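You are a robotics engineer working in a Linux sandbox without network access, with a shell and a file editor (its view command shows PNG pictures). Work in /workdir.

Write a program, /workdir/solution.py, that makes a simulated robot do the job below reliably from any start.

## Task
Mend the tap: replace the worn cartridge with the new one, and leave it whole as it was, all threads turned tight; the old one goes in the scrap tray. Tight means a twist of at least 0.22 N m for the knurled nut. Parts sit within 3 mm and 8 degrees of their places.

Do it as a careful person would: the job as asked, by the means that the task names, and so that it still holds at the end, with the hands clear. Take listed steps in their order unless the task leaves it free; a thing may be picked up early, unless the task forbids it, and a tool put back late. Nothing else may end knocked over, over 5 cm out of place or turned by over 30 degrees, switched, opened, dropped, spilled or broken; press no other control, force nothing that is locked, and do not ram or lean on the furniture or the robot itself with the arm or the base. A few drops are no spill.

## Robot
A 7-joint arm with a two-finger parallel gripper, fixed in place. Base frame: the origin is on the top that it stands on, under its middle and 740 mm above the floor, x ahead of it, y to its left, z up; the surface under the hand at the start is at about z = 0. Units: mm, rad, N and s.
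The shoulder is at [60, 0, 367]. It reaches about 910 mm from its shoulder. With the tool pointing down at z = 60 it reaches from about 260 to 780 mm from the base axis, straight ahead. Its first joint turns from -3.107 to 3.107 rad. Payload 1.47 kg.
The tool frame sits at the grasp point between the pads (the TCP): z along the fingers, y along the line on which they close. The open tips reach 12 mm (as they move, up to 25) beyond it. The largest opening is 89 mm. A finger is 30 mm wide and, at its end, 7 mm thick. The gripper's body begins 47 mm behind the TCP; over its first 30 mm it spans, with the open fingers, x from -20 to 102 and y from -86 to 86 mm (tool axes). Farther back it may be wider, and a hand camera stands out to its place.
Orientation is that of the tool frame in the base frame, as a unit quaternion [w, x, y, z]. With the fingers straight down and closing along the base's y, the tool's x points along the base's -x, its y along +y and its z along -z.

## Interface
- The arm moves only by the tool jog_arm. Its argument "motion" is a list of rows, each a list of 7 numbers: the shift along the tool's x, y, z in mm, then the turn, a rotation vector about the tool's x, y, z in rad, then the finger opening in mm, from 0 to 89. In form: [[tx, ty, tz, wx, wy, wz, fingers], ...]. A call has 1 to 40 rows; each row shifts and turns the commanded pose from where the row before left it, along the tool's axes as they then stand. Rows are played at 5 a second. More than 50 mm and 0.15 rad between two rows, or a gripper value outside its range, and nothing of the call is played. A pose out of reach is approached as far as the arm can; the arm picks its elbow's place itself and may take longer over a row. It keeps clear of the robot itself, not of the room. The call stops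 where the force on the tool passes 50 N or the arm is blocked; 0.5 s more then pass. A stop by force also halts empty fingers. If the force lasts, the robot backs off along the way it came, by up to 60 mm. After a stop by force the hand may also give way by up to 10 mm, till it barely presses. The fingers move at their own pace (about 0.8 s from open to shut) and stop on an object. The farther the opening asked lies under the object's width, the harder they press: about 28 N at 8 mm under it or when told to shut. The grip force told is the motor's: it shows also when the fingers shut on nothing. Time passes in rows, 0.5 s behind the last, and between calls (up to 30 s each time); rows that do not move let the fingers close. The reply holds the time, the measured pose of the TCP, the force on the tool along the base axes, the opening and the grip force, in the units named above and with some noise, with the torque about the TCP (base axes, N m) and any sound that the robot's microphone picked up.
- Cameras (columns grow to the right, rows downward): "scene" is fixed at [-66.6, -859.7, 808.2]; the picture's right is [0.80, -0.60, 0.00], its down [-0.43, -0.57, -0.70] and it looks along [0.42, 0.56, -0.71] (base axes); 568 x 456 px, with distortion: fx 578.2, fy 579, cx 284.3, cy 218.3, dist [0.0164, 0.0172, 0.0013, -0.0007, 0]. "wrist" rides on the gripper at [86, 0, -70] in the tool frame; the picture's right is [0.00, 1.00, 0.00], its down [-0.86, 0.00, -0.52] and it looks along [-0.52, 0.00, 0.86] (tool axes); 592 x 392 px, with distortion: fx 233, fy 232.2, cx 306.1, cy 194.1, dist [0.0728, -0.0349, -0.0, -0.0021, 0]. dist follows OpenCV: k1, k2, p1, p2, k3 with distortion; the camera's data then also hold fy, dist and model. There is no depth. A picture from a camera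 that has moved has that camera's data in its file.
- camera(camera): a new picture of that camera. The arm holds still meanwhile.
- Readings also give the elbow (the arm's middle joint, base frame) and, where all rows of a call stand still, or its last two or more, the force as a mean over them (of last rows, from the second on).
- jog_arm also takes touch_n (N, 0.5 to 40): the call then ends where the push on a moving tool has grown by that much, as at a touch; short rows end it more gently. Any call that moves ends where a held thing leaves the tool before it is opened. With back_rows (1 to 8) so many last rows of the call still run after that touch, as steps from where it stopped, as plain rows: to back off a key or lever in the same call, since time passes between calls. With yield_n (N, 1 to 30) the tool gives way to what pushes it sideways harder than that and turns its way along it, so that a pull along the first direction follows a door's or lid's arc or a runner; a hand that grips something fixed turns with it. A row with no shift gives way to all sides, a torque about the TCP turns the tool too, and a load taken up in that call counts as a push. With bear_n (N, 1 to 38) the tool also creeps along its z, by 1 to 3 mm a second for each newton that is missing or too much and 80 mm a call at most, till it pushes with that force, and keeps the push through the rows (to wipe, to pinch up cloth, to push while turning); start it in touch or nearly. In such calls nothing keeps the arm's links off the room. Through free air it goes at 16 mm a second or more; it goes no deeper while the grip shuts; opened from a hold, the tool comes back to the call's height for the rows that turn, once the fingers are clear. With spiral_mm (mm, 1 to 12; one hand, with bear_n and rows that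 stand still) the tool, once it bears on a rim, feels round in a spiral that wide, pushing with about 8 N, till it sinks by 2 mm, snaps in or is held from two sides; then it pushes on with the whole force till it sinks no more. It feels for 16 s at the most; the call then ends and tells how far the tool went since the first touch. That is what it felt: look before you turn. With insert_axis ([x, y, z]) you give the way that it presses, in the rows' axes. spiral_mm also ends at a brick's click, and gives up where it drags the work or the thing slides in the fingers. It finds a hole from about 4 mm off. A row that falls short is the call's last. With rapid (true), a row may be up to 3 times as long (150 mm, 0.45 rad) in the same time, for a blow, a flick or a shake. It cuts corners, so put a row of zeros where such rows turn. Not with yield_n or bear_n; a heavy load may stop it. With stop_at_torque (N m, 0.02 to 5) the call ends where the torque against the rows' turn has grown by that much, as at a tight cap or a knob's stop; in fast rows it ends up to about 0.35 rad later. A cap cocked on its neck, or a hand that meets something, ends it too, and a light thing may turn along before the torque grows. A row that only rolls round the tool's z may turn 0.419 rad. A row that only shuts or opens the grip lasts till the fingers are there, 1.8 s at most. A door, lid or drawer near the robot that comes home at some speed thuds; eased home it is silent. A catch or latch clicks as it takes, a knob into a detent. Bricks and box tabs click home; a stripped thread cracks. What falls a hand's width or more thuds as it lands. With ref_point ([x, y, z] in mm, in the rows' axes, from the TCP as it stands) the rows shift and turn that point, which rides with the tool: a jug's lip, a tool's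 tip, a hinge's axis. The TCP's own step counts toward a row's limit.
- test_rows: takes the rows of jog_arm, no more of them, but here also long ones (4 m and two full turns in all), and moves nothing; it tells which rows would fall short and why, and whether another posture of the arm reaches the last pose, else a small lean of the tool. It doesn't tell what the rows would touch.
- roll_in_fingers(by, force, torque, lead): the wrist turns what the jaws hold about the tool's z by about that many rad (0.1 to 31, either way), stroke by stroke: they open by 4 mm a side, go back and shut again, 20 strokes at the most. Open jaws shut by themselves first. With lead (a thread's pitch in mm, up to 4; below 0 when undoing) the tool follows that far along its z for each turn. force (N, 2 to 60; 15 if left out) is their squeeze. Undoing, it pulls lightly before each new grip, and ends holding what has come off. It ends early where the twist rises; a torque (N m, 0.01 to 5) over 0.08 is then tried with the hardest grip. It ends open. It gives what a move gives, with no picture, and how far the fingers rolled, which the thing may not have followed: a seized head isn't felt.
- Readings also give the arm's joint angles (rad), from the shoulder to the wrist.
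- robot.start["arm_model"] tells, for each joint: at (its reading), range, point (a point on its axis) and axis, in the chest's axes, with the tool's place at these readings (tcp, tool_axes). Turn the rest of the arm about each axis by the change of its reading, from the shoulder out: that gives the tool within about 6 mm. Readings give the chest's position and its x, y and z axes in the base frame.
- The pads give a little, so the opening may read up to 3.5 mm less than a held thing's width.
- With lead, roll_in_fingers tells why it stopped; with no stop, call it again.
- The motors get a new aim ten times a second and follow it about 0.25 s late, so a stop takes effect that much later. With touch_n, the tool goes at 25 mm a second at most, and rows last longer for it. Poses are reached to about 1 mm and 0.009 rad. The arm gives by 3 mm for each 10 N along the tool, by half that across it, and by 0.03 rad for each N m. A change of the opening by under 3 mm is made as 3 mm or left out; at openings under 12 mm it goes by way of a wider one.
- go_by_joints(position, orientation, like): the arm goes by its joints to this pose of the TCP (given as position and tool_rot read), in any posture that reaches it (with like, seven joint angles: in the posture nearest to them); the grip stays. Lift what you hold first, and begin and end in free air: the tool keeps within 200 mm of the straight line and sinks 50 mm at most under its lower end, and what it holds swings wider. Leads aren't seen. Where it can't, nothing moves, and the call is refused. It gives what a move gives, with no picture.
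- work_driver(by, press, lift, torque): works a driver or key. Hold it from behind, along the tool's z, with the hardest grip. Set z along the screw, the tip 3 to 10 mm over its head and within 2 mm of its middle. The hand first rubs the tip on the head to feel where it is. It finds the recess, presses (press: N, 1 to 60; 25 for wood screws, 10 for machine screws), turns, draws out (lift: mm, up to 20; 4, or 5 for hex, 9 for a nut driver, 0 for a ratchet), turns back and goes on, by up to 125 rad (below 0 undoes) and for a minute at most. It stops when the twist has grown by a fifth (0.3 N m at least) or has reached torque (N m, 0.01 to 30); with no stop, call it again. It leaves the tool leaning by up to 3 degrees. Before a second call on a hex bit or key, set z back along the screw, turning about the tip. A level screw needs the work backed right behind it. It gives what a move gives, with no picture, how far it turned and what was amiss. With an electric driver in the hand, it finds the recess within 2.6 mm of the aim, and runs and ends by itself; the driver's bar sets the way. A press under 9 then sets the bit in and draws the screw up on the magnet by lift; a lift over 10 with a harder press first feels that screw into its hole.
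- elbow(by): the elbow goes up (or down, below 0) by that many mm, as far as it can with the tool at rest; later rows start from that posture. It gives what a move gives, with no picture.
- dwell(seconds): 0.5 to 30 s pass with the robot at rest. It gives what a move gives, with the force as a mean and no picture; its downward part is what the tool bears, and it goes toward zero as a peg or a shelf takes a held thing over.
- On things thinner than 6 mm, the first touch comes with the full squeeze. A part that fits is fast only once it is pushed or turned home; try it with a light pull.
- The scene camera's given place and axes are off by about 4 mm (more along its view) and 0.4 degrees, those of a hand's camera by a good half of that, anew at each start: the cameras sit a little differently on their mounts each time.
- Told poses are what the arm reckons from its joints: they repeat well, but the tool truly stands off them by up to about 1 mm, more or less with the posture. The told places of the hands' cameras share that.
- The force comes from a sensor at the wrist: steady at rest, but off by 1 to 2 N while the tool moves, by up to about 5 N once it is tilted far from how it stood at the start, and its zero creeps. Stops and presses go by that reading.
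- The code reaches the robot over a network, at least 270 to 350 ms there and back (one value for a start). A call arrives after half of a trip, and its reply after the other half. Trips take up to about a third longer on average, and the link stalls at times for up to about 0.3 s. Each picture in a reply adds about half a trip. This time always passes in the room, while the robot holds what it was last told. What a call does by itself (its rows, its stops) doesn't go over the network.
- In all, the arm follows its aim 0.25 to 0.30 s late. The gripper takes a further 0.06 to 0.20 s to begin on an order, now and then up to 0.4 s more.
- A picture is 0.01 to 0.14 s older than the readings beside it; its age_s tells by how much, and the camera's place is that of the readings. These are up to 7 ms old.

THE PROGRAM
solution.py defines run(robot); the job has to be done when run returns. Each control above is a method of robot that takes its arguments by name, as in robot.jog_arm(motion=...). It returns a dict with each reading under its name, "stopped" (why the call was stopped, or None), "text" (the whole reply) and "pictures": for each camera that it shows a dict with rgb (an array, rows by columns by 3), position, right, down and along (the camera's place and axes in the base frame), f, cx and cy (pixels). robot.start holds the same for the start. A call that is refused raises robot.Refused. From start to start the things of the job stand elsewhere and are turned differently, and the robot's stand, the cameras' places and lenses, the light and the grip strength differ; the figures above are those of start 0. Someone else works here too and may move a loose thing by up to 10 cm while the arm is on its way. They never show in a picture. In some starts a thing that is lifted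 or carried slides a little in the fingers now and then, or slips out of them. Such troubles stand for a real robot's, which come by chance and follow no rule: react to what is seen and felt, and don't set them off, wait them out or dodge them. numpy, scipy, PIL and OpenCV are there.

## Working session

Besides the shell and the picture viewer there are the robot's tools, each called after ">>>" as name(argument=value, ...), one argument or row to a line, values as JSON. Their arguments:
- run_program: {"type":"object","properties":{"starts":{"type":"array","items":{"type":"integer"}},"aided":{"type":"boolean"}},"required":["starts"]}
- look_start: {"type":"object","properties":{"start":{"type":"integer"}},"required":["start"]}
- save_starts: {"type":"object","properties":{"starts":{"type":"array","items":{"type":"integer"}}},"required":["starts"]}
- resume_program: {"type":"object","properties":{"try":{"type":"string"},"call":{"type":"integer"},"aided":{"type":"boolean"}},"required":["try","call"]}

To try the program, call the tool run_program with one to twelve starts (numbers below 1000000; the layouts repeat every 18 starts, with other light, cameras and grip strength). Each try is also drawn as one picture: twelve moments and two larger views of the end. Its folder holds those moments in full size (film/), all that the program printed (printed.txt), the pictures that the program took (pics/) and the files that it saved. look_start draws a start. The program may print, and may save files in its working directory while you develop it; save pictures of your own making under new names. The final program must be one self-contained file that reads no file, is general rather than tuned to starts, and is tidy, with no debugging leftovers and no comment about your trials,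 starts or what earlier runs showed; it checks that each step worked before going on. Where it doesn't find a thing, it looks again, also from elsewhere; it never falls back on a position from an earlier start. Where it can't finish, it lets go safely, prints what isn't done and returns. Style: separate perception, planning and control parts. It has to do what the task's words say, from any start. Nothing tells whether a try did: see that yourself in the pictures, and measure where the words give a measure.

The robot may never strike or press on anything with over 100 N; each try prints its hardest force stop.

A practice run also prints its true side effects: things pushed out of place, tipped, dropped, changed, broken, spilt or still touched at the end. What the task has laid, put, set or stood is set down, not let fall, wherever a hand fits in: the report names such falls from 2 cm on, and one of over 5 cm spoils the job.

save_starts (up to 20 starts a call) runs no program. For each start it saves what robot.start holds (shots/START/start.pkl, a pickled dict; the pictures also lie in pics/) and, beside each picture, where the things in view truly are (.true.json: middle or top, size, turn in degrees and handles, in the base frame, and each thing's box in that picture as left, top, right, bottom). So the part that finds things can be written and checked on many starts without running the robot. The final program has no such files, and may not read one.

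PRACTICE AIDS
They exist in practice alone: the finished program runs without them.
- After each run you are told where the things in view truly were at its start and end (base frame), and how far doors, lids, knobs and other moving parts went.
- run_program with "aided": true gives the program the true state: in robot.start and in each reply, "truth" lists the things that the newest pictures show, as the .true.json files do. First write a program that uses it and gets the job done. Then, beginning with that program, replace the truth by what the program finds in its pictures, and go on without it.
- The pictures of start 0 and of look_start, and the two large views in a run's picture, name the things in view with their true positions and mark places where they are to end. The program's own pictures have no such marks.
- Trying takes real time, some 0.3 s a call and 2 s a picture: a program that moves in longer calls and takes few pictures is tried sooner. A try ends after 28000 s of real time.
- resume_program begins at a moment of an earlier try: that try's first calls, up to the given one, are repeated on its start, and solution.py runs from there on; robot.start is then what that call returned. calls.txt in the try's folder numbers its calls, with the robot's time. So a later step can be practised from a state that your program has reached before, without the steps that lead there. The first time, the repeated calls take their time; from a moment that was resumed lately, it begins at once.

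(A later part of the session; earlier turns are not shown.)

```bash
cd /workdir; cat src/e_arm.py
```

```text
# ======================================================================================
# Control
# ======================================================================================

FLIP = np.array([1.0, -1.0, -1.0])      # between the hand's axes and the robot's tool axes
SLIPPED, SHORT, BALKED = "left the tool", "out of reach", "near the robot's body"
GIVE = 0.35                             # of the arm and the fingers together, in mm per N
SQUEEZE = 7.5                           # by how much the fingers are told to close beyond a part's width


class Trouble(Exception):
    """A step did not work."""


class Unreached(Trouble):
    """The arm cannot get to a pose."""


class Missed(Trouble):
    """The fingers did not get a part."""

    def __init__(self, part, how="was not where the fingers reached for it"):
        super().__init__(f"the {part.name} {how}")
        self.part = part


class Dropped(Missed):
    """The held part has left the fingers."""

    def __init__(self, part):
        super().__init__(part, "slipped out of the fingers")


class Arm:
    """Moves the hand between poses, and notices when it is stopped or loses what it holds."""

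    def __init__(self, robot):
        self.robot = robot
        self.opening = 89.0
        self.holding = None
        self.sounds = []
        self._note(robot.start)
        self.mount = self.pose.inverse() @ told_camera(robot.start["pictures"]["wrist"])

    def _note(self, reply):
        w, x, y, z = reply["tool_rot"]
        self.pose = Pose(np.array(reply["position"], float), Rotation.from_quat([x, y, z, w]).as_matrix() * FLIP)
        self.gap, self.force = reply["finger_gap"], reply["contact_force"]
        self.joints, self.elbow = reply["joint angles"], np.array(reply["elbow"], float)
        self.roll = self.joints[6]
        self.stopped = reply["stopped"] or SHORT * any(key.startswith(SHORT) for key in reply)
        if reply.get("heard"):
            self.sounds.append(str(reply["heard"]))
        if self.holding and (SLIPPED in self.stopped or self.gap < self.opening + 2.5):
            part, self.holding = self.holding, None
            raise Dropped(part)
        return self.stopped

    def heard_snap(self):
        """Whether a part has snapped home since the last time of asking, and has not popped off again."""
        sounds, self.sounds = " ".join(self.sounds), []
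        return sounds.rfind("snap") > sounds.rfind("pop")

    def look(self, camera="wrist"):
        picture = self.robot.camera(camera=camera)["pictures"][camera]
        if camera == "wrist":
            return View(picture, self.pose @ self.mount, self.pose)
        return View(picture, told_camera(picture))

    def _rows(self, poses):
        rows, before = [], self.pose
        for pose in poses:
            step = before.inverse() @ pose
            turn = Rotation.from_matrix(step.R).as_rotvec()
            rows.append([*map(float, step.p * FLIP), *map(float, turn * FLIP), self.opening])
            before = pose
        return rows

    def _play(self, rows, **options):
        for first in range(0, len(rows), 40):
            if self._note(self.robot.jog_arm(motion=rows[first:first + 40], **options)):
                break
        return self.stopped

    def _still(self, count=1):
        return [[0, 0, 0, 0, 0, 0, self.opening]] * count

    def reaches(self, poses):
        sparse = poses[::-1][::int(np.ceil(len(poses) / 30))][::-1]
        return not self.robot.test_rows(motion=self._rows(sparse)).get("would fall short")

    def _go(self, poses, step, **options):
        """Plays the way through the poses. It goes on where empty fingers come off a thing or the arm only balks."""
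        for _ in range(8):
            poses = [pose for start, goal in zip([self.pose] + poses, poses) for pose in line(start, goal, step)]
            stop = self._play(self._rows(poses) + self._still(), **options)
            if SLIPPED not in stop and BALKED not in stop:
                break
            poses, step = poses[np.argmin([np.linalg.norm(pose.p - self.pose.p) for pose in poses]):], min(step, 12.0)
        return stop

    def follow(self, poses):
        """Goes through the poses and comes to rest."""
        stop = self._go(poses, 45.0)
        if stop and stop != SHORT:
            raise Trouble(f"the arm was {stop.split(';')[0]}")
        if stop and np.linalg.norm(self.pose.p - poses[-1].p) > 10:
            raise Unreached("a pose is out of the arm's reach")

    def move(self, goal, step=30.0):
        self.follow(line(self.pose, goal, step))

    def rise(self, by, step=20.0):
        self.follow([drawn_in(pose) for pose in line(self.pose, self.pose.shifted(UP * by), step)])

    def straighten(self):
        if abs(self.pose.pitch) > 0.05:
            self.follow([drawn_in(pose) for pose in line(self.pose, level(self.pose), 30.0)])

    @property
    def elbow_aside(self):
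        return abs((self.elbow - SHOULDER) @ turn_z(heading(self.pose.p))[:, 1]) > 120

    @property
    def twisted(self):
        """Whether the forearm has turned over or the shoulder has wound up, which brings joints near their ends."""
        return abs(self.joints[4]) > 1.7 or abs(self.joints[0] - heading(self.pose.p)) > 1.3

    def raise_elbow(self):
        self._note(self.robot.elbow(by=300))

    def go_by_joints(self, goal):
        """Goes to a pose in the arm's usual posture, if it can; the hand swings, so it has to be high up."""
        x, y, z, w = Rotation.from_matrix(goal.R * FLIP).as_quat()
        like = [heading(goal.p), 0.0, 0.0, 1.87, 0.0, 1.3, wrist_roll(goal)]
        with suppress(self.robot.Refused):
            self._note(self.robot.go_by_joints(position=goal.p.tolist(), orientation=[w, x, y, z], like=like))
        return not self.twisted

    def feel(self, goal, touch, step=5.0, **options):
        """Goes straight toward the goal until it touches something; tells whether it did."""
        return bool(self._go([goal], step, touch_n=touch, **options))

    def settle(self, goal, tolerance=0.35):
        """Creeps the last bit onto a pose."""
        for _ in range(5):
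            miss = goal.p - self.pose.p
            if np.hypot(*miss[:2]) < tolerance and abs(miss[2]) < 0.8 and abs(wrap(goal.yaw - self.pose.yaw)) < 0.012:
                break
            self.move(goal)

    def fingers(self, opening):
        self.opening = float(min(opening, 89))
        self._play(self._still())

    def pinch(self, part, width):
        """Shuts the fingers on a part where it has about that width."""
        self.fingers(width - SQUEEZE)
        self._play(self._still(2))
        if abs(self.gap - width) > 4:
            raise Missed(part)

    def grip(self, part, width):
        self.pinch(part, width)
        self.holding = part

    def comes_up(self, part):
        """Tries the part between the fingers with a pull that is too light to pop it off, and lowers it again."""
        self._play(self._still(3))
        start, free = self.pose, self.force[2]
        self.pinch(part, part.width)
        for _ in range(10):
            if free - self.force[2] > 5:
                return False
            self._play([[0, 0, -0.5, 0, 0, 0, self.opening]] + self._still(3))
        self.move(start, step=1.0)
        return True

    def release(self, opening):
        self.holding = None
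        self.fingers(opening)

    def press(self, force):
        """Pushes down slowly with the fingertips, and lifts them off again."""
        self.feel(self.pose.shifted(-UP * (4 + GIVE * force)), touch=force, step=0.8)
        self._play(self._rows(line(self.pose, self.pose.shifted(UP * 10), 5.0)) + self._still())

    def wiggle(self, turn):
        """Turns the held part about the hand's axis while it bears lightly on what is under it."""
        count = int(np.ceil(abs(turn) / 0.02))
        self._play([[0, 0, 0, 0, 0, -turn / count, self.opening]] * count, bear_n=5, yield_n=1.5, stop_at_torque=0.3)

    def swivel(self, point, turn):
        """Turns the held part slowly about the upright through a point, up to a stop; returns how far it went."""
        axis, start = Pose.of(*point), self.pose
        angles = np.linspace(0, turn, int(abs(turn) / 0.012) + 2)[1:]
        poses = [axis @ Pose.of(0, 0, 0, angle) @ axis.inverse() @ start for angle in angles]
        self._play(self._rows(poses), stop_at_torque=0.08)
        return wrap(self.pose.yaw - start.yaw)

    def feel_round(self):
        """Lets a held part that bears on a rim find its way in."""
        self._play(self._still(5), bear_n=9, spiral_mm=3)

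    def screw(self, turn, force, torque):
        """Turns the nut between the jaws, clockwise if turn is above 0; returns why it stopped."""
        lead = float(np.sign(turn) * THREAD_PITCH)
        return self._note(self.robot.roll_in_fingers(by=turn, force=force, torque=torque, lead=lead))
```

```bash
cd /workdir; sed -n 1,330p src/f_job.py
```

```text
# ======================================================================================
# The job
# ======================================================================================

SURE, FAINT = 0.55, 0.35    # support from which a part counts as seen: anywhere, and where it is expected
DISTINCT, PLAUSIBLE = 0.33, 0.28    # clearness of a find that ends a search, and of the best one that a search accepts
CLEAR = 155.0               # a part whose foot is this high passes over the cartridge's stem
TRIES = 5
ALOFT = ((370, 420), (470, 400))    # radii and heights of the hand; at the second the upper arm can stand upright
# The hand's place and yaw over the board for the first views.
SURVEY = ((20, 0, 345, 0), (60, 130, 345, 1.3), (90, -130, 345, 2.4), (0, 0, 250, 1.4), (0, 0, 195, 0))


class Job:
    def __init__(self, robot):
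        self.robot = robot
        self.arm = Arm(robot)
        self.plan = Planner()
        self.held = None            # pose of the held part in the hand
        self.gripped = None         # the same as a free fit told it when the part was gripped

    # ---------------------------------------------------------------- looking and going

    def look(self):
        view = self.arm.look()
        if self.plan.tap and view.hand.p[2] > 130:
            self.plan.space.carve(view, self.plan.tap)
        return view

    def route(self, goal):
        if not self.arm.holding:
            return self.plan.route(self.arm.pose, self.arm.roll, goal, hand_points(self.arm.gap))
        *better, last = self.plan.carriages(self.arm.pose, self.arm.roll, goal, self.arm.holding, self.held)
        return next(filter(self.arm.reaches, better), last)

    def untwist(self):
        """Takes the hand aloft, where the arm can change to its usual posture."""
        for radius, height in ALOFT:
            aloft = self.plan.lookout(polar(heading(self.arm.pose.p), radius, 0), height)
            with suppress(Unreached):
                self.arm.follow(self.route(aloft))
            self.arm.raise_elbow()
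            if self.arm.pose.p[2] > 300 and self.arm.go_by_joints(aloft):
                return

    def limber(self):
        """Keeps the empty arm in its usual posture."""
        if self.arm.holding:
            return
        if self.arm.elbow_aside:
            self.arm.raise_elbow()
        if self.arm.twisted or self.arm.elbow_aside:
            self.untwist()

    def travel(self, goal):
        self.limber()
        self.arm.follow(self.route(goal))

    def look_from(self, hand):
        """A view from that hand pose, or from as near to it as the arm gets."""
        with suppress(Unreached):
            self.travel(hand)
        return self.look()

    def above(self, hand):
        """The pose over a hand pose from which it is looked at and approached."""
        if self.arm.holding:
            return drawn_in(hand.shifted(UP * CARRY_HEIGHT))
        return drawn_in(backed(hand, np.clip((150 - hand.p[2]) / np.cos(hand.pitch), 55, 130)))

    def choose(self, hands):
        """The first of the hand poses that the arm can get to, if need be from another posture."""
        for prepare in (self.limber, self.untwist):
            prepare()
            for hand in hands[:12]:
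                if self.arm.reaches(self.route(self.above(hand)) + [hand]):
                    return hand
        raise Trouble("the arm reaches no fitting pose")

    def approach(self, hand, opening):
        """Brings the fingers over a hand pose, which counts as hindered until they are there."""
        self.arm.fingers(opening)
        self.plan.hindered.append(hand)
        self.travel(self.above(hand))
        self.plan.hindered.pop()

    def descend(self, hand, part=None):
        """Lowers the hand with care; part is the loose one that it goes for."""
        if self.arm.feel(hand, touch=7):
            self.plan.hindered.append(hand)
            raise Missed(part, "was not reached") if part else Trouble("something is in the hand's way")

    def survey(self):
        """Finds the tap and the tray, sets the camera right and maps the room."""
        self.plan = Planner()
        scene = self.arm.look("scene")
        board = find_board(scene) or self.seek(find_board)
        side = np.sign(wrist_roll(board))
        views = []
        for x, y, z, yaw in SURVEY:
            hand = Pose.of(*board.at([x, y * side, z]), board.yaw + side * yaw)
            views.append(self.look_from(drawn_in(hand, nearest=280.0 if z > 300 else 0.0)))
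        dots, score = find_dots(views[-2:], board.p, 45, HANDLE.home + DOT_HEIGHT)
        flipped = abs(wrap(dots.yaw - board.yaw)) > np.pi / 2
        tap, mount, support = calibrate(views, Pose.of(*dots.p[:2], 0, board.yaw + np.pi * flipped), self.arm.mount)
        if score < 0.12 or support < SURE:
            raise Trouble("the tap was not made out")
        self.arm.mount, self.plan.tap = mount, tap
        self.plan.places = {part: self.plan.home(part) for part in (HANDLE, DOME, NUT, WORN)}
        self.plan.tray = find_tray(scene)
        for view in [scene] + views:
            self.plan.space.carve(view, tap)
        self.plan.space.explain(self.plan.blocks())
        self.spot(NEW, views, tap.p, 420)

    def seek(self, finder):
        """Looks over the whole table, with both cameras, for the board or the tray."""
        start = heading(self.arm.pose.p)
        for direction in sorted(np.arange(-1.6, 1.7, 0.8), key=lambda direction: abs(direction - start)):
            view = self.look_from(self.plan.lookout(polar(direction, 430, 0), 345, roll=2.4))
            found = finder(view) or finder(self.arm.look("scene"))
            if found:
                return found
        raise Trouble("the tap or the tray was not found")

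    def spot(self, part, views, centre, reach):
        """Notes where the views show a loose part; tells whether they do."""
        found = []
        for view in views:
            place, support = find_part(view, part, centre, reach, 0.0)
            if place is None or support < SURE or self.plan.ground(place.p):
                for ground in (TRAY_FLOOR, BOARD_TOP):
                    place, support = find_part(view, part, centre, reach, ground)
                    if place is not None and self.plan.ground(place.p) == ground and support >= SURE:
                        break
                else:
                    continue
            found.append((support / np.linalg.norm(view.camera.p - place.p), place))
        if found:
            self.plan.note(part, max(found, key=lambda entry: entry[0])[1], self.plan.places.get(part))
        return bool(found)

    def inspect(self, part, point):
        """Looks at a point from three sides; returns the likeliest pose of a part there and its clearness."""
        views = [self.look_from(hand) for hand in self.plan.viewpoints(point, self.arm.roll)]
        place, score = find_body(views, part, point)
        if self.plan.seated(part, place):
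            place = at_height(self.plan.tap, place.p[2])
        elif place.tilt < LEANING and not self.plan.on_tap(place):
            place = Pose.of(*place.p[:2], self.plan.ground(place.p), place.yaw)
        return place, score

    def sightings(self, part, stations):
        """Looks down from some stations, and yields the points where a part seems to be."""
        for centre, height, roll in stations:
            view = self.look_from(self.plan.lookout(centre, height, roll))
            place, support = find_part(view, part, centre, height, 0.0)
            if support >= SURE:
                yield place.p
            yield from find_strays(view, part, centre, 1.3 * height, self.plan.in_sight)[:2]
            if FAINT <= support < SURE:
                yield place.p

    def leads(self, part, last):
        """Yields points where a part may be: round its last place, anywhere, on the board, on the tap."""
        tap = self.plan.tap
        on_tap = [tap.at(UP * height) for height in (part.rest - 2, part.entry - 4)]
        if last is not None:
            if part in CARTRIDGES and self.plan.off_axis(last) < 25:
                yield from on_tap
            yield from self.sightings(part, [(last.p, 200, roll) for roll in (0.0, 2.2, -2.2)])
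            yield last.p * [1, 1, 0]
        around = tap.at([[0, 0, 0], [150, 180, 0], [150, -180, 0], [-100, -200, 0], [-100, 200, 0], [330, 0, 0]])
        yield from self.sightings(part, [(centre, 290, roll) for roll in (0.0, 2.2) for centre in around])
        yield from (tap.at([0, y, 0]) for y in (-55, 55, -110, 110))
        yield from on_tap

    def spot_on_tap(self, part):
        """Notes where a part sits upright on the tap; tells whether it does."""
        for roll in (0.0, 2.2):
            view = self.look_from(self.plan.lookout(self.plan.tap.p, 200, roll))
            place, support = find_on_tap(view, part, self.plan.tap)
            if support >= SURE and self.plan.seated(part, place):
                self.plan.note(part, at_height(self.plan.tap, place.p[2]))
                return True
        return False

    def search(self, part):
        """Finds a part, however it lies."""
        last, self.plan.lost = self.plan.places.pop(part, None), part
        self.arm.fingers(89)
        if last is not None and self.plan.off_axis(last) < 40 and part is not WORN and self.spot_on_tap(part):
            return
        taken = [place.p for place in self.plan.places.values() if not self.plan.on_tap(place)]
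        best = (None, PLAUSIBLE)
        for point in self.leads(part, last):
            if all(np.linalg.norm(point - other) > 25 for other in taken):
                taken.append(point)
                best = max(best, self.inspect(part, point), key=lambda find: find[1])
                if best[1] >= DISTINCT:
                    break
        if best[0] is None:
            raise Trouble(f"the {part.name} was not found")
        self.plan.note(part, best[0], last)

    def see_tray(self):
        """Finds the tray anew, rising till the camera shows it."""
        for _ in range(3):
            tray = find_tray(self.look(), self.plan.tray.p, 180, 2.0)
            if tray:
                return tray
            self.arm.rise(45)
        return self.seek(find_tray)

    def see_lug(self):
        """Looks straight down on the new cartridge to see which way its lug points; False if it is not there."""
        for roll in (0.0, 2.0, -2.0):
            hand = Pose.of(*self.plan.places[NEW].p[:2], 190, heading(self.plan.places[NEW].p) - roll)
            view = self.look_from(drawn_in(hand @ Pose.of(-self.arm.mount.p[0], 0, 0), nearest=240.0))
            if self.spot(NEW, [view], self.plan.places[NEW].p, 130):
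                self.plan.places[NEW], score = find_lug([view], self.plan.places[NEW])
                if score > 0.25:
                    return True
        return False

    def note_grip(self, part, place):
        """Shuts the fingers on a part that stands at about place, and sees how it lies in them."""
        self.arm.grip(part, part.width)
        del self.plan.places[part]
        view = self.look()
        centred = place.shifted(-view.hand.R[:, 1] * view.hand.local(place.at(UP * part.hold))[1])
        seen, support = fit_part(view, part, centred, STANDING)
        place = seen if support >= FAINT and not self.plan.on_tap(place) else centred
        self.held = view.hand.inverse() @ place
        self.gripped = view.hand.inverse() @ fit_part(view, part, place, SUNK)[0]
        return view

    def check_hold(self):
        """Sees whether the held part has slid in the fingers; returns its pose, and whether that was seen."""
        if self.gripped is None:
            return self.arm.pose @ self.held, False
        part, view = self.arm.holding, self.look()
        seen, support = find_slide(view, part, view.hand @ self.gripped)
        seen = view.hand.inverse() @ seen
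        slide = seen @ self.gripped.inverse()
        sure = support >= FAINT and part is not WORN
        if sure and (np.linalg.norm(seen.p - self.gripped.p) > 1.5 or slide.tilt > 0.01):
            self.held, self.gripped = slide @ self.held, seen
        return view.hand @ self.held, sure

    # ---------------------------------------------------------------- taking and setting down

    def take_loose(self, part):
        """Picks up a loose part. One that has fallen or is cramped is first stood on free table, unless it is scrap."""
        if part not in self.plan.places:
            self.search(part)
        for _ in range(2 * TRIES):
            if self.is_on_tap(part):
                raise Trouble(f"the {part.name} has fallen onto the tap")
            place = self.plan.places[part]
            if place.tilt < LEANING and not self.plan.on_tap(place) and not self.plan.cramped(part):
                if (part is not NEW or self.see_lug()) and self.take_standing(part):
                    return
            elif not (self.plan.boxed_in(part) and self.push_out(part)):
                self.take_awkward(part)
                if part is WORN:
                    return
                self.park()
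            self.search(part)
        raise Trouble(f"the {part.name} does not stay standing in its place")

    def take_standing(self, part):
        """Picks up a part that stands on the table, looking on the way down; False if it is not seen there."""
        hand = self.choose(self.plan.grasps(part))
        self.approach(hand, part.opening)
        for stage, lift in enumerate((part.height + 48 - part.hold, 0.0, None)):
            before = self.plan.places[part]
            place, support = fit_part(self.look(), part, before, STANDING)
            if support >= FAINT and np.linalg.norm(place.p - before.p) < 8:
                self.plan.places[part] = place
                hand = grasp_pose(part, place, hand.yaw + wrap(place.yaw - before.yaw), hand.pitch)
            elif stage < 2:
                self.plan.hindered.append(hand)
                self.arm.move(self.above(hand))
                return False
            if lift is not None:
                self.descend(backed(hand, lift), part)
        self.arm.settle(hand, tolerance=0.7)
        self.note_grip(part, self.plan.places[part])
        self.arm.move(drawn_in(backed(self.arm.pose, 40)), step=8.0)
        return True

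    def take_awkward(self, part):
        """Picks up a part as it lies, from whichever side there is room."""
        place = self.plan.places[part]
        hand = self.choose(self.plan.awkward_grasps(part))
        width = span(part, hand.inverse() @ place)
        self.approach(hand, width + PLAY)
        self.descend(backed(hand, 45), part)
        self.arm.settle(backed(hand, 45), tolerance=1.0)
        try:
            self.descend(hand, part)
        except Missed:
            if np.linalg.norm(self.arm.pose.p - hand.p) < 22:
                self.draw_clear(part, width)
            raise
        self.arm.settle(hand, tolerance=1.0)
        self.arm.grip(part, width)
        del self.plan.places[part]
        held = self.arm.pose.inverse() @ place
        self.held, self.gripped = held.shifted([0, -held.at(UP * part.height / 2)[1], 0]), None
        self.arm.rise(8, step=4.0)
        self.arm.move(drawn_in(backed(self.arm.pose, 45 + 70 * is_steep(hand))), step=8.0)
        self.arm.straighten()

    def push_out(self, part):
        """Pushes a part out into the open with the shut fingers; False if there is no room for that."""
        pushes = self.plan.pushes(part)
        if pushes:
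            hand = self.choose(list(pushes))
            self.approach(hand, 0)
            self.descend(hand, part)
            self.arm.feel(hand.shifted(pushes[hand]), touch=8, step=3.0)
            self.plan.places[part] = self.plan.places[part].shifted(self.arm.pose.p - hand.p)
            self.arm.move(hand, step=8.0)
            self.arm.move(self.above(hand), step=15.0)
            self.arm.straighten()
        return bool(pushes)
```

```bash
cd /workdir; sed -n 330,640p src/f_job.py
```

```text
        return bool(pushes)

    def draw_clear(self, part, width):
        """Takes a part by its top, where a finger has landed on something beside it, and slides it away from that."""
        shift, opening = self.plan.way_clear(part, self.arm.pose, width), self.arm.opening
        self.arm.rise(4)
        self.arm.fingers(max(width - 28, 0))
        self.arm.feel(self.arm.pose.shifted(shift + 2 * UP), touch=15, step=3.0)
        self.arm.fingers(opening)
        self.plan.places[part] = self.plan.places[part].shifted(shift)

    def reach_round(self, part, yaws):
        """Brings the open fingers down round a part on the tap."""
        hand = at_height(self.plan.tap_pose(part, yaws), self.plan.places[part].p[2] + part.hold)
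        self.approach(hand, part.opening)
        self.descend(hand, part)
        self.arm.settle(hand)

    def take_from_tap(self, part, yaws):
        self.reach_round(part, yaws)
        return self.note_grip(part, self.plan.places[part])

    def set_down(self, hand):
        """Lowers the held part until it bears, and lets go; False if it meets something too soon."""
        part = self.arm.holding
        self.arm.feel(hand.shifted(UP * 20), touch=5)
        for _ in range(4):
            height = self.arm.pose.p[2]
            if not self.arm.feel(hand.shifted(-UP * 10), touch=3.5, step=1.5) or height - self.arm.pose.p[2] < 1.5:
                break
        place, seen = self.check_hold()
        ground = self.plan.ground(place.at(UP * WAIST))
        if underside(part, place) - ground > (5 if seen else 22):
            self.arm.move(self.above(hand))
            return False
        standing = Pose.of(*place.at(UP * WAIST)[:2], ground, place.yaw)
        self.plan.places[part] = place if place.tilt > LEANING else standing
        self.arm.release(self.arm.gap + (PLAY if part is WORN else 26))
        if is_steep(hand):
            self.arm.move(drawn_in(backed(self.arm.pose, 45)), step=6.0)
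        self.arm.rise(max(part.height + 45 - self.arm.pose.p[2], 50))
        self.arm.straighten()
        return True

    def park(self):
        """Stands the held part on free table."""
        part = self.arm.holding
        for _ in range(TRIES):
            hand = self.choose(self.plan.parkings(part, self.held, self.arm.pose))
            spot = (hand @ self.held).at(UP * WAIST)
            self.travel(self.above(hand))
            view = self.look()
            self.plan.tray = find_tray(view, spot, 250, 3.0) or self.plan.tray
            for other, place in list(self.plan.places.items()):
                if not self.plan.on_tap(place) and place.tilt < LEANING and np.linalg.norm(place.p - spot) < 200:
                    self.spot(other, [view], place.p, 120)
            if min(block.distance(spot) for block in self.plan.blocks()) < 45:
                continue
            if self.set_down(hand):
                return
            self.plan.strangers.append(Block.rod(spot, spot + 20 * UP, 30.0))
        raise Trouble(f"no room was found for the {part.name}")

    def recover(self, trouble):
        """Gets the hand free and learns where the part that it had or wanted is now."""
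        if self.arm.holding:
            self.lift_clear()
            return self.park()
        hand = self.arm.pose
        self.arm.fingers(max(self.arm.gap, trouble.part.opening) if isinstance(trouble, Missed) else self.arm.gap + 16)
        self.arm.feel(self.above(hand), touch=15)
        self.arm.rise(max(190 - self.arm.pose.p[2], 5))
        self.arm.straighten()
        if isinstance(trouble, Dropped):
            if trouble.part is WORN and self.plan.off_axis(hand) < 10:      # it has most likely slid back in
                return self.plan.note(WORN, self.plan.home(WORN))
            self.plan.places[trouble.part] = at_height(hand, 0)
        if isinstance(trouble, Missed):
            self.search(trouble.part)

    def attempt(self, step, *parts):
        """Does a step, and does it again after each mishap; a slip counts less, since it comes by chance."""
        trouble, failures = None, 0.0
        while failures < TRIES:
            try:
                if trouble:
                    self.recover(trouble)
                return step(*parts)
            except (Trouble, self.robot.Refused) as error:
                trouble = error
                failures += 0.25 if isinstance(trouble, Dropped) else 1.0
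                print(f"Mishap: {trouble}.")
        raise trouble

    # ---------------------------------------------------------------- the steps

    def is_on_tap(self, part):
        return part in self.plan.places and self.plan.seated(part, self.plan.places[part])

    def pull_off(self, part):
        """Pulls the handle or the dome off the tap and parks it."""
        if not self.is_on_tap(part):
            return
        fast = self.plan.places[part].p[2] == part.home
        view = self.take_from_tap(part, (0, np.pi) if part is HANDLE else (np.pi / 2, -np.pi / 2))
        if fast:
            self.plan.tap = at_height(Pose((view.hand @ self.held).p, self.plan.tap.R), 0)
        if fast and part is DOME:
            seen, support = fit_part(view, part, self.plan.home(part), STANDING)
            bias = view.hand.R.T @ (seen.p - self.plan.home(part).p)
            if support >= SURE and np.linalg.norm(bias) < 3:
                self.arm.mount = self.arm.mount.shifted(-bias)
                self.gripped = self.gripped.shifted(-bias)
        self.arm.rise(18, step=1.5)
        self.lift_clear()
        self.park()

    def lift_clear(self):
        self.arm.rise(max(CLEAR - (self.arm.pose @ self.held).p[2], 5), step=5.0)

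    def unscrew(self):
        """Turns the nut off the tap, unless it only lies there, and parks it."""
        if not self.is_on_tap(NUT):
            return
        self.reach_round(NUT, YAWS)
        if self.plan.places[NUT].p[2] < NUT.rest - 2.5 or not self.arm.comes_up(NUT):
            self.arm.opening = 0.0
            if not any("come off" in self.arm.screw(-2 * np.pi, force=30, torque=1.0) for _ in range(6)):
                raise Trouble("the nut does not come off")
        place, _ = fit_part(self.look(), NUT, at_height(self.plan.tap, self.arm.pose.p[2] - NUT.hold), ON_AXIS)
        self.note_grip(NUT, place)
        self.lift_clear()
        self.park()

    def scrap(self):
        """Takes the worn cartridge to the scrap tray."""
        if self.is_on_tap(WORN):
            self.take_from_tap(WORN, YAWS)
            self.arm.rise(45, step=3.0)
        else:
            self.take_loose(WORN)
        self.plan.tray = self.plan.tray or self.seek(find_tray)
        for _ in range(TRIES):
            hand = self.choose(self.plan.scrappings(self.held, self.arm.pose))
            self.travel(self.above(hand))
            self.plan.tray = self.see_tray()
            if self.plan.tray_holds(hand @ self.held, 6) and self.set_down(hand):
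                break
        else:
            raise Trouble("the worn cartridge could not be set down in the tray")
        self.search(WORN)
        if not self.plan.in_tray(self.plan.places[WORN].at(UP * 25), 6):
            raise Trouble("the worn cartridge is not in the tray")

    def put_on(self, part):
        """Brings a part to rest on the tap; ends with the open fingers round it."""
        if self.is_on_tap(part):
            if self.plan.places[part].p[2] < part.rest + 1.8:
                return self.reach_round(part, (0, np.pi))
            self.take_from_tap(part, (0, np.pi))
            self.lift_clear()
            self.park()
        self.take_loose(part)
        if self.held.tilt > 0.15:
            self.park()
            self.take_loose(part)
        yaw = self.plan.tap_pose(part, YAWS).yaw + self.held.yaw if part is NUT else self.plan.tap.yaw
        self.bring_over_tap(part, yaw)
        askew = wrap(self.sink(part).yaw - yaw)
        if part is NEW:         # its lug has play in the slot, and the handle will point as it does
            self.arm.swivel(self.plan.tap.p, 0.3)
            self.arm.swivel(self.plan.tap.p, -self.arm.swivel(self.plan.tap.p, -0.4) / 2)
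        elif part is HANDLE and abs(askew) > 0.02:
            self.arm.swivel(self.plan.tap.p, -askew)
        self.plan.places[part] = self.plan.tap.shifted(UP * part.rest)
        self.arm.release(part.opening)

    def bring_over_tap(self, part, yaw):
        """Carries the held part to just over its seat, and makes up for any slide in the fingers."""
        def hand_for(height):
            return Pose.of(*self.plan.tap.p[:2], height, yaw) @ self.held.inverse()
        self.travel(hand_for(part.entry + 18 if part is NEW else CLEAR))
        self.check_hold()
        if self.held.tilt > 0.15:
            raise Trouble(f"the {part.name} has tilted in the fingers")
        self.arm.settle(at_height(hand_for(0), self.arm.pose.p[2]), tolerance=1.0)
        self.descend(hand_for(part.entry + 7))
        self.check_hold()
        self.arm.settle(hand_for(part.entry + 7))

    def sink(self, part):
        """Lowers the held part until it rests on the tap, easing it in where it catches."""
        turns = {HANDLE: [0.06, -0.12, 0.18], NEW: [0.1, -0.2, 0.29, -0.38, 0.48, -0.58]}.get(part, [])
        rounds = 2
        while True:
            way = (self.arm.pose @ self.held).p[2] - part.rest + 4
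            self.arm.feel(self.arm.pose.shifted(-UP * way), touch=9, step=1.0, yield_n=1.5)
            place, _ = self.check_hold()
            above = place.p[2] - part.rest
            if self.plan.off_axis(place) > 6 or place.tilt > (0.2 if above < 1.8 else 0.08):
                raise Trouble(f"the {part.name} has shifted in the fingers")
            if above < 1.8:
                return place
            if turns and (part is HANDLE or above < 10):
                self.arm.wiggle(turns.pop(0))
            elif rounds:
                rounds -= 1
                self.arm.feel_round()
            else:
                raise Trouble(f"the {part.name} does not go onto the tap")

    def height_on_tap(self, part):
        """How far above its home the camera shows a part on the tap; against glare it looks again from higher up."""
        for _ in range(3):
            place, support = fit_part(self.look(), part, at_height(self.plan.places[part], part.home), ON_AXIS,
                                      reaches=(8, 5, 2.5, 1.5))
            if support >= FAINT * (0.5 if part is NUT else 1):      # the cartridge hides half of the nut
                self.plan.places[part] = place
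                return place.p[2] - part.home
            self.arm.rise(15)
        raise Missed(part, "is not seen on the tap")

    def fit_cartridge(self):
        self.put_on(NEW)
        self.arm.rise(50)

    def fit_nut(self):
        self.put_on(NUT)
        self.arm.settle(Pose.of(*self.plan.tap.at(UP * (NUT.rest + NUT.hold)), self.arm.pose.yaw))
        for _ in range(8):
            stop = self.arm.screw(2 * np.pi, force=20, torque=NUT_TORQUE)
            if stop:
                break
        self.arm.fingers(NUT.opening)
        if self.height_on_tap(NUT) > (NUT.rest - NUT.home) / 2 or "rose to the torque" not in stop:
            self.unscrew()
            raise Trouble("the nut did not turn down tight")
        self.arm.rise(50)

    def press(self, part, force):
        """Presses on the dome or the handle with the fingertips; tells whether it snapped home."""
        over = Pose.of(*self.plan.tap.at(UP * (part.rest + part.height + 32)), self.arm.pose.yaw)
        self.arm.move(over)
        self.arm.settle(over, tolerance=0.7)
        self.arm.feel(over.shifted(-UP * 14), touch=3, step=1.5)
        self.arm.press(force)
        self.arm.rise(12)
        return self.arm.heard_snap()

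    def press_on(self, part):
        """Puts the dome or the handle on and presses it home; where no snap is heard, a light pull tries it."""
        self.put_on(part)
        self.arm.rise(part.height + 38 - part.hold)
        if self.height_on_tap(part) > 6:
            raise Trouble(f"the {part.name} has stuck on the way down")
        self.arm.fingers(14 if part is HANDLE else 28)
        self.arm.heard_snap()
        if not any(self.press(part, force) for force in (24, 30, 36)):
            self.reach_round(part, (0, np.pi))
            if self.arm.comes_up(part):
                raise Trouble(f"the {part.name} did not snap home")
            self.arm.fingers(part.opening)
            self.arm.rise(part.height + 38 - part.hold)
        self.arm.fingers(part.opening)
        if self.height_on_tap(part) > 3:
            raise Trouble(f"the {part.name} sits too high")
        if part is HANDLE and abs(wrap(self.plan.places[part].yaw - self.plan.tap.yaw)) > 0.14:
            self.pull_off(part)
            raise Trouble("the handle sat askew")

    def let_go(self):
        """Sets down whatever is still held, and lifts the hand clear."""
        with suppress(Trouble, self.robot.Refused):
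            if self.arm.holding:
                self.lift_clear()
                self.park()
        with suppress(Trouble, self.robot.Refused):
            if self.arm.holding:
                self.arm.feel(at_height(self.arm.pose, 20), touch=4)
        with suppress(Trouble, self.robot.Refused):
            self.arm.release(self.arm.gap + 26)
            self.arm.rise(max(240 - self.arm.pose.p[2], 10))

    def run(self):
        steps = {"finding the tap": (self.survey,),
                 "pulling off the handle": (self.pull_off, HANDLE),
                 "pulling off the dome cover": (self.pull_off, DOME),
                 "undoing the nut": (self.unscrew,),
                 "scrapping the worn cartridge": (self.scrap,),
                 "fitting the new cartridge": (self.fit_cartridge,),
                 "tightening the nut": (self.fit_nut,),
                 "pressing on the dome cover": (self.press_on, DOME),
                 "pressing on the handle": (self.press_on, HANDLE)}
        undone = list(steps)
        for name, (step, *parts) in steps.items():
            try:
                self.attempt(step, *parts)
                undone.remove(name)
            except Exception as error:      # whatever went wrong, the hand has to let go safely
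                print(f"Gave up {name}: {error}.")
                self.let_go()
                if step != self.scrap or self.is_on_tap(WORN):
                    break
        self.let_go()
        print(f"Not done: {'; '.join(undone)}." if undone else "The tap is mended.")


def run(robot):
    Job(robot).run()
```

```bash
cd /workdir; cat dev/sum.sh; cat dev/x9.py; dev/sum.sh 079_start340 | cut -c1-220 | head -120
```

```text
#!/bin/sh
# short story of the recoveries in a run: the last body fit of each search, grasps, parks, mishaps
python3 - "$@" <<'PY'
import sys,re
L=open(f'/workdir/runs/{sys.argv[1]}/log.txt').read().split('\n'); body=[]; out=[]
for i,l in enumerate(L):
    s=l.strip()
    if ' body ' in s: body.append(s); continue
    key=s.startswith(('take_awk','push_out','draw_clear','take_stand','set_down','PRINT','FORCED','untwist','raise_el','| SHORT')) or 'passed its limit' in s
    if key:
        if body:
            b=max(body,key=lambda b: float(re.search(r'sup (\S+)',b)[1])); out.append('  [%d looks] '%len(body)+b[2:].replace('array','')[:130]); body=[]
        if s.startswith(('take_awk','push_out')): s+=' '+next((x.strip() for x in L[i+1:i+6] if '->' in x),'')
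        out.append(s[:120])
a,b=(map(int,sys.argv[2:4]) if len(sys.argv)>2 else (0,999)); print('\n'.join(out[a:b]))
PY

_done=set()
_bring0=Job.bring_over_tap
def _bring(self,part,yaw):
    if part in _done: return _bring0(self,part,yaw)
    rng=np.random.default_rng(int(abs(self.plan.tap.p[0])*1000)%9973+len(_done)); _done.add(part)
    r=rng.uniform(70,200); side=rng.uniform(-25,8)
    spot=(self.plan.tap@Pose.of(0,0,0,SPOUT_YAW)).at([r,side,min(52+0.41*r,122)+30])
    self.travel(drawn_in(Pose.of(*spot,yaw)@self.held.inverse()))
    print('FORCED',part.name,round(r),round(side)); self.arm.release(self.arm.gap+12); raise Dropped(part)
Job.bring_over_tap=_bring
raise_elbow t=0
set_down t=66 [340.3  80.   29.4] y15 p0 r0.0
set_down t=110 [419.8 159.9  26.5] y45 p-0 r-0.4
set_down t=278 [300.7 179.5  26.5] y165 p-0 r-2.2
PRINT Mishap: the worn cartridge slipped out of the fingers.
raise_elbow t=359
  [1 looks] #19 body worn cartridge [535.8 120.7   0. ] sup 0.47 tilt 2 TRUE (0, ([ 0.9, -1.6, -0.5]))
take_standing t=365 worn cartridge
set_down t=401 [624.  222.4  66. ] y168 p-0 r-2.6
  [1 looks] #29 body worn cartridge [616.7 222.2   0. ] sup 0.80 tilt 0 TRUE (0, ([ 1.4,  0.5, -0.4]))
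raise_elbow t=456
take_standing t=464 new cartridge
PRINT FORCED new cartridge 184 -10
PRINT Mishap: the new cartridge slipped out of the fingers.
  [1 looks] #39 body new cartridge [ 311.2 -202.8    0. ] sup 0.77 tilt 90 TRUE (90, ([-1.4, -1.7,  0.5]))
take_awkward t=530 new cartridge -> [ 304.6 -202.9   32. ] y-173 p30 r2.3
set_down t=588 [508.9 348.3  26.6] y47 p-60 r-0.2
raise_elbow t=607
untwist t=609
raise_elbow t=614
  [1 looks] #44 body new cartridge [517.1 358.7   0. ] sup 0.73 tilt 0 TRUE (0, ([-1. ,  0.2, -0.7]))
take_standing t=653 new cartridge
take_standing t=722 knurled nut
PRINT Mishap: the knurled nut slipped out of the fingers.
  [1 looks] #60 body knurled nut [311.8 179.3   0. ] sup 0.83 tilt 0 TRUE (0, ([-0.2, -0.8, -0.5]))
take_standing t=780 knurled nut
PRINT Mishap: the knurled nut slipped out of the fingers.
  [1 looks] #70 body knurled nut [402.   41.8   0. ] sup 0.55 tilt 141 TRUE (141, ([-0.1, -1.1, -0.3]))
take_awkward t=857 knurled nut -> [397.3  36.7  30.9] y-53 p-46 r1.0
set_down t=928 [298.4 182.2  24.4] y-53 p-7 r1.6
  [1 looks] #75 body knurled nut [300.3 180.4   0. ] sup 0.61 tilt 179 TRUE None
take_awkward t=968 knurled nut -> [306.4 186.4  30.6] y45 p30 r-0.1
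set_down t=1011 [512.4 282.9  32.2] y32 p-60 r0.0
  [1 looks] #80 body knurled nut [529.9 291.5   0. ] sup 0.65 tilt 90 TRUE (90, ([ 0.1, -1.2, -0.6]))
take_awkward t=1052 knurled nut -> [543.2 300.2  39. ] y32 p30 r-0.0
raise_elbow t=1052
set_down t=1092 [509. 329.  20.] y45 p-60 r-0.2
  [1 looks] #85 body knurled nut [519.  341.4  -0. ] sup 0.81 tilt 1 TRUE (0, ([-0.6, -1.2, -0.4]))
take_standing t=1132 knurled nut
take_standing t=1297 dome cover
PRINT FORCED dome cover 112 -21
PRINT Mishap: the dome cover slipped out of the fingers.
  [5 looks] #112 body dome cover [465.2 -57.1  -0. ] sup 0.25 tilt 70 TRUE (90, ([ 367. , -238.3,   20.2]))
untwist t=1460
raise_elbow t=1475
  [3 looks] #122 body dome cover [317.5  37.8   0. ] sup 0.28 tilt 73 TRUE (90, ([ 247.7, -102.7,    2.1]))
raise_elbow t=1560
  [3 looks] #137 body dome cover [613.6 152.8   0. ] sup 0.02 tilt 89 TRUE (90, ([614.9,  27.3,  16.7]))
raise_elbow t=1646
  [2 looks] #143 body dome cover [ 670.9 -171.3    0. ] sup 0.35 tilt 102 TRUE (90, ([ 620. , -369.1,   -1. ]))
push_out t=1694 dome cover -> False
take_awkward t=1694 dome cover -> [ 667.6 -211.    41. ] y-125 p30 r1.8
PRINT Mishap: the dome cover was not where the fingers reached for it.
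| stop: stopped in row 24: the force on the tool passed its limit at 50 N (the [ 676.7 -210.3  244.4] [-0.1  2.2  6.4] 7
RAISED Trouble the arm was stopped in row 24: the force on the tool passed its limit at 50 N (the readings are from afte
RAISED Trouble the arm was stopped in row 24: the force on the tool passed its limit at 50 N (the readings are from afte
RAISED Trouble the arm was stopped in row 24: the force on the tool passed its limit at 50 N (the readings are from afte
PRINT Mishap: the arm was stopped in row 24: the force on the tool passed its limit at 50 N (the readings are from after
  [5 looks] #150 body dome cover [317.5  37.8   0. ] sup 0.32 tilt 104 TRUE (90, ([246.7, -99.6,  -0.8]))
raise_elbow t=1889
  [6 looks] #178 body dome cover [ 331.1 -138.4    0. ] sup 0.29 tilt 156 TRUE (90, ([ 322.6, -249. ,   -1.8]))
raise_elbow t=2058
  [1 looks] #185 body dome cover [123.9 274.9   0. ] sup 0.35 tilt 109 TRUE (90, ([ 41.7, 106.9,  29.6]))
push_out t=2073 dome cover -> False
take_awkward t=2073 dome cover -> [ 94.7 267.9  73.6] y-46 p-0 r2.2
raise_elbow t=2073
PRINT Mishap: the dome cover was not where the fingers reached for it.
  [1 looks] #190 body dome cover [107.4 271.4   0. ] sup 0.27 tilt 89 TRUE (90, ([ 62.3, 117.9,   5.3]))
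raise_elbow t=2148
  [1 looks] #194 body dome cover [ 83.4 279.4   0. ] sup 0.28 tilt 100 TRUE (90, ([-5.3, 96.5, -4.8]))
raise_elbow t=2176
  [1 looks] #198 body dome cover [317.5  37.8   0. ] sup 0.22 tilt 103 TRUE (90, ([ 242.7, -101.9,    0. ]))
raise_elbow t=2209
  [12 looks] #239 body dome cover [356.2 -15.3  -0. ] sup 0.30 tilt 86 TRUE (90, ([ 345. , -206.3,   12.4]))
raise_elbow t=2568
  [1 looks] #243 body dome cover [705.5 -74.2   0. ] sup 0.28 tilt 74 TRUE (90, ([ 668.9, -205.3,    1.5]))
| stop: stopped in row 8: the force on the tool passed its limit at 50 N (the  [ 694.5 -212.8  185.5] [-3.9  1.9  2.8] 8
RAISED Trouble the arm was stopped in row 8: the force on the tool passed its limit at 50 N (the readings are from after
RAISED Trouble the arm was stopped in row 8: the force on the tool passed its limit at 50 N (the readings are from after
RAISED Trouble the arm was stopped in row 8: the force on the tool passed its limit at 50 N (the readings are from after
RAISED Trouble the arm was stopped in row 8: the force on the tool passed its limit at 50 N (the readings are from after
PRINT Mishap: the arm was stopped in row 8: the force on the tool passed its limit at 50 N (the readings are from after 
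  [4 looks] #259 body dome cover [356.4  57.4   0. ] sup 0.34 tilt 113 TRUE (90, ([244.6, -90.8,   6.6]))
take_awkward t=2699 dome cover -> [294.2  78.7  47.8] y-78 p-32 r1.7
draw_clear t=2720 dome cover 53.0
PRINT Mishap: the dome cover was not reached.
PRINT Gave up pressing on the dome cover: the dome cover was not reached.
PRINT Not done: pressing on the dome cover; pressing on the handle.
```

```bash
cd /workdir; ls runs/079_start340 | head -20; ls runs/079_start340/film; grep -n "passed its limit" runs/079_start340/log.txt | cut -c1-160; awk 'NR>=1' runs/079_start340/log.txt | grep -n "t=1694" | head
```

```text
001_survey.pkl
002_survey.pkl
003_survey.pkl
004_survey.pkl
005_survey.pkl
006_survey.pkl
007_note_grip.pkl
008_park.pkl
009_check_hold.pkl
010_note_grip.pkl
011_park.pkl
012_check_hold.pkl
013_unscrew.pkl
014_note_grip.pkl
015_park.pkl
016_check_hold.pkl
017_note_grip.pkl
018_sightings.pkl
019_inspect.pkl
020_inspect.pkl
00_0s.png
01_48s.png
02_99s.png
03_176s.png
04_359s.png
05_582s.png
06_925s.png
07_1219s.png
08_1525s.png
09_1797s.png
10_2228s.png
11_2736s.png
646:        | stop: stopped in row 24: the force on the tool passed its limit at 50 N (the [ 676.7 -210.3  244.4] [-0.1  2.2  6.4] 79.1
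647:        RAISED Trouble the arm was stopped in row 24: the force on the tool passed its limit at 50 N (the readings are from after the stop)
648:      RAISED Trouble the arm was stopped in row 24: the force on the tool passed its limit at 50 N (the readings are from after the stop)
649:    RAISED Trouble the arm was stopped in row 24: the force on the tool passed its limit at 50 N (the readings are from after the stop)
650:PRINT Mishap: the arm was stopped in row 24: the force on the tool passed its limit at 50 N (the readings are from after the stop).
888:          | stop: stopped in row 8: the force on the tool passed its limit at 50 N (the  [ 694.5 -212.8  185.5] [-3.9  1.9  2.8] 88.0
889:          RAISED Trouble the arm was stopped in row 8: the force on the tool passed its limit at 50 N (the readings are from after the stop)
890:        RAISED Trouble the arm was stopped in row 8: the force on the tool passed its limit at 50 N (the readings are from after the stop)
891:      RAISED Trouble the arm was stopped in row 8: the force on the tool passed its limit at 50 N (the readings are from after the stop)
892:    RAISED Trouble the arm was stopped in row 8: the force on the tool passed its limit at 50 N (the readings are from after the stop)
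893:PRINT Mishap: the arm was stopped in row 8: the force on the tool passed its limit at 50 N (the readings are from after the stop).
627:  press_on t=1694 dome cover
628:    put_on t=1694 dome cover
629:      take_loose t=1694 dome cover
630:        push_out t=1694 dome cover
632:        take_awkward t=1694 dome cover
633:          choose t=1694 
635:          approach t=1694 [ 667.6 -211.    41. ] y-125 p30 r1.8 68.0
```

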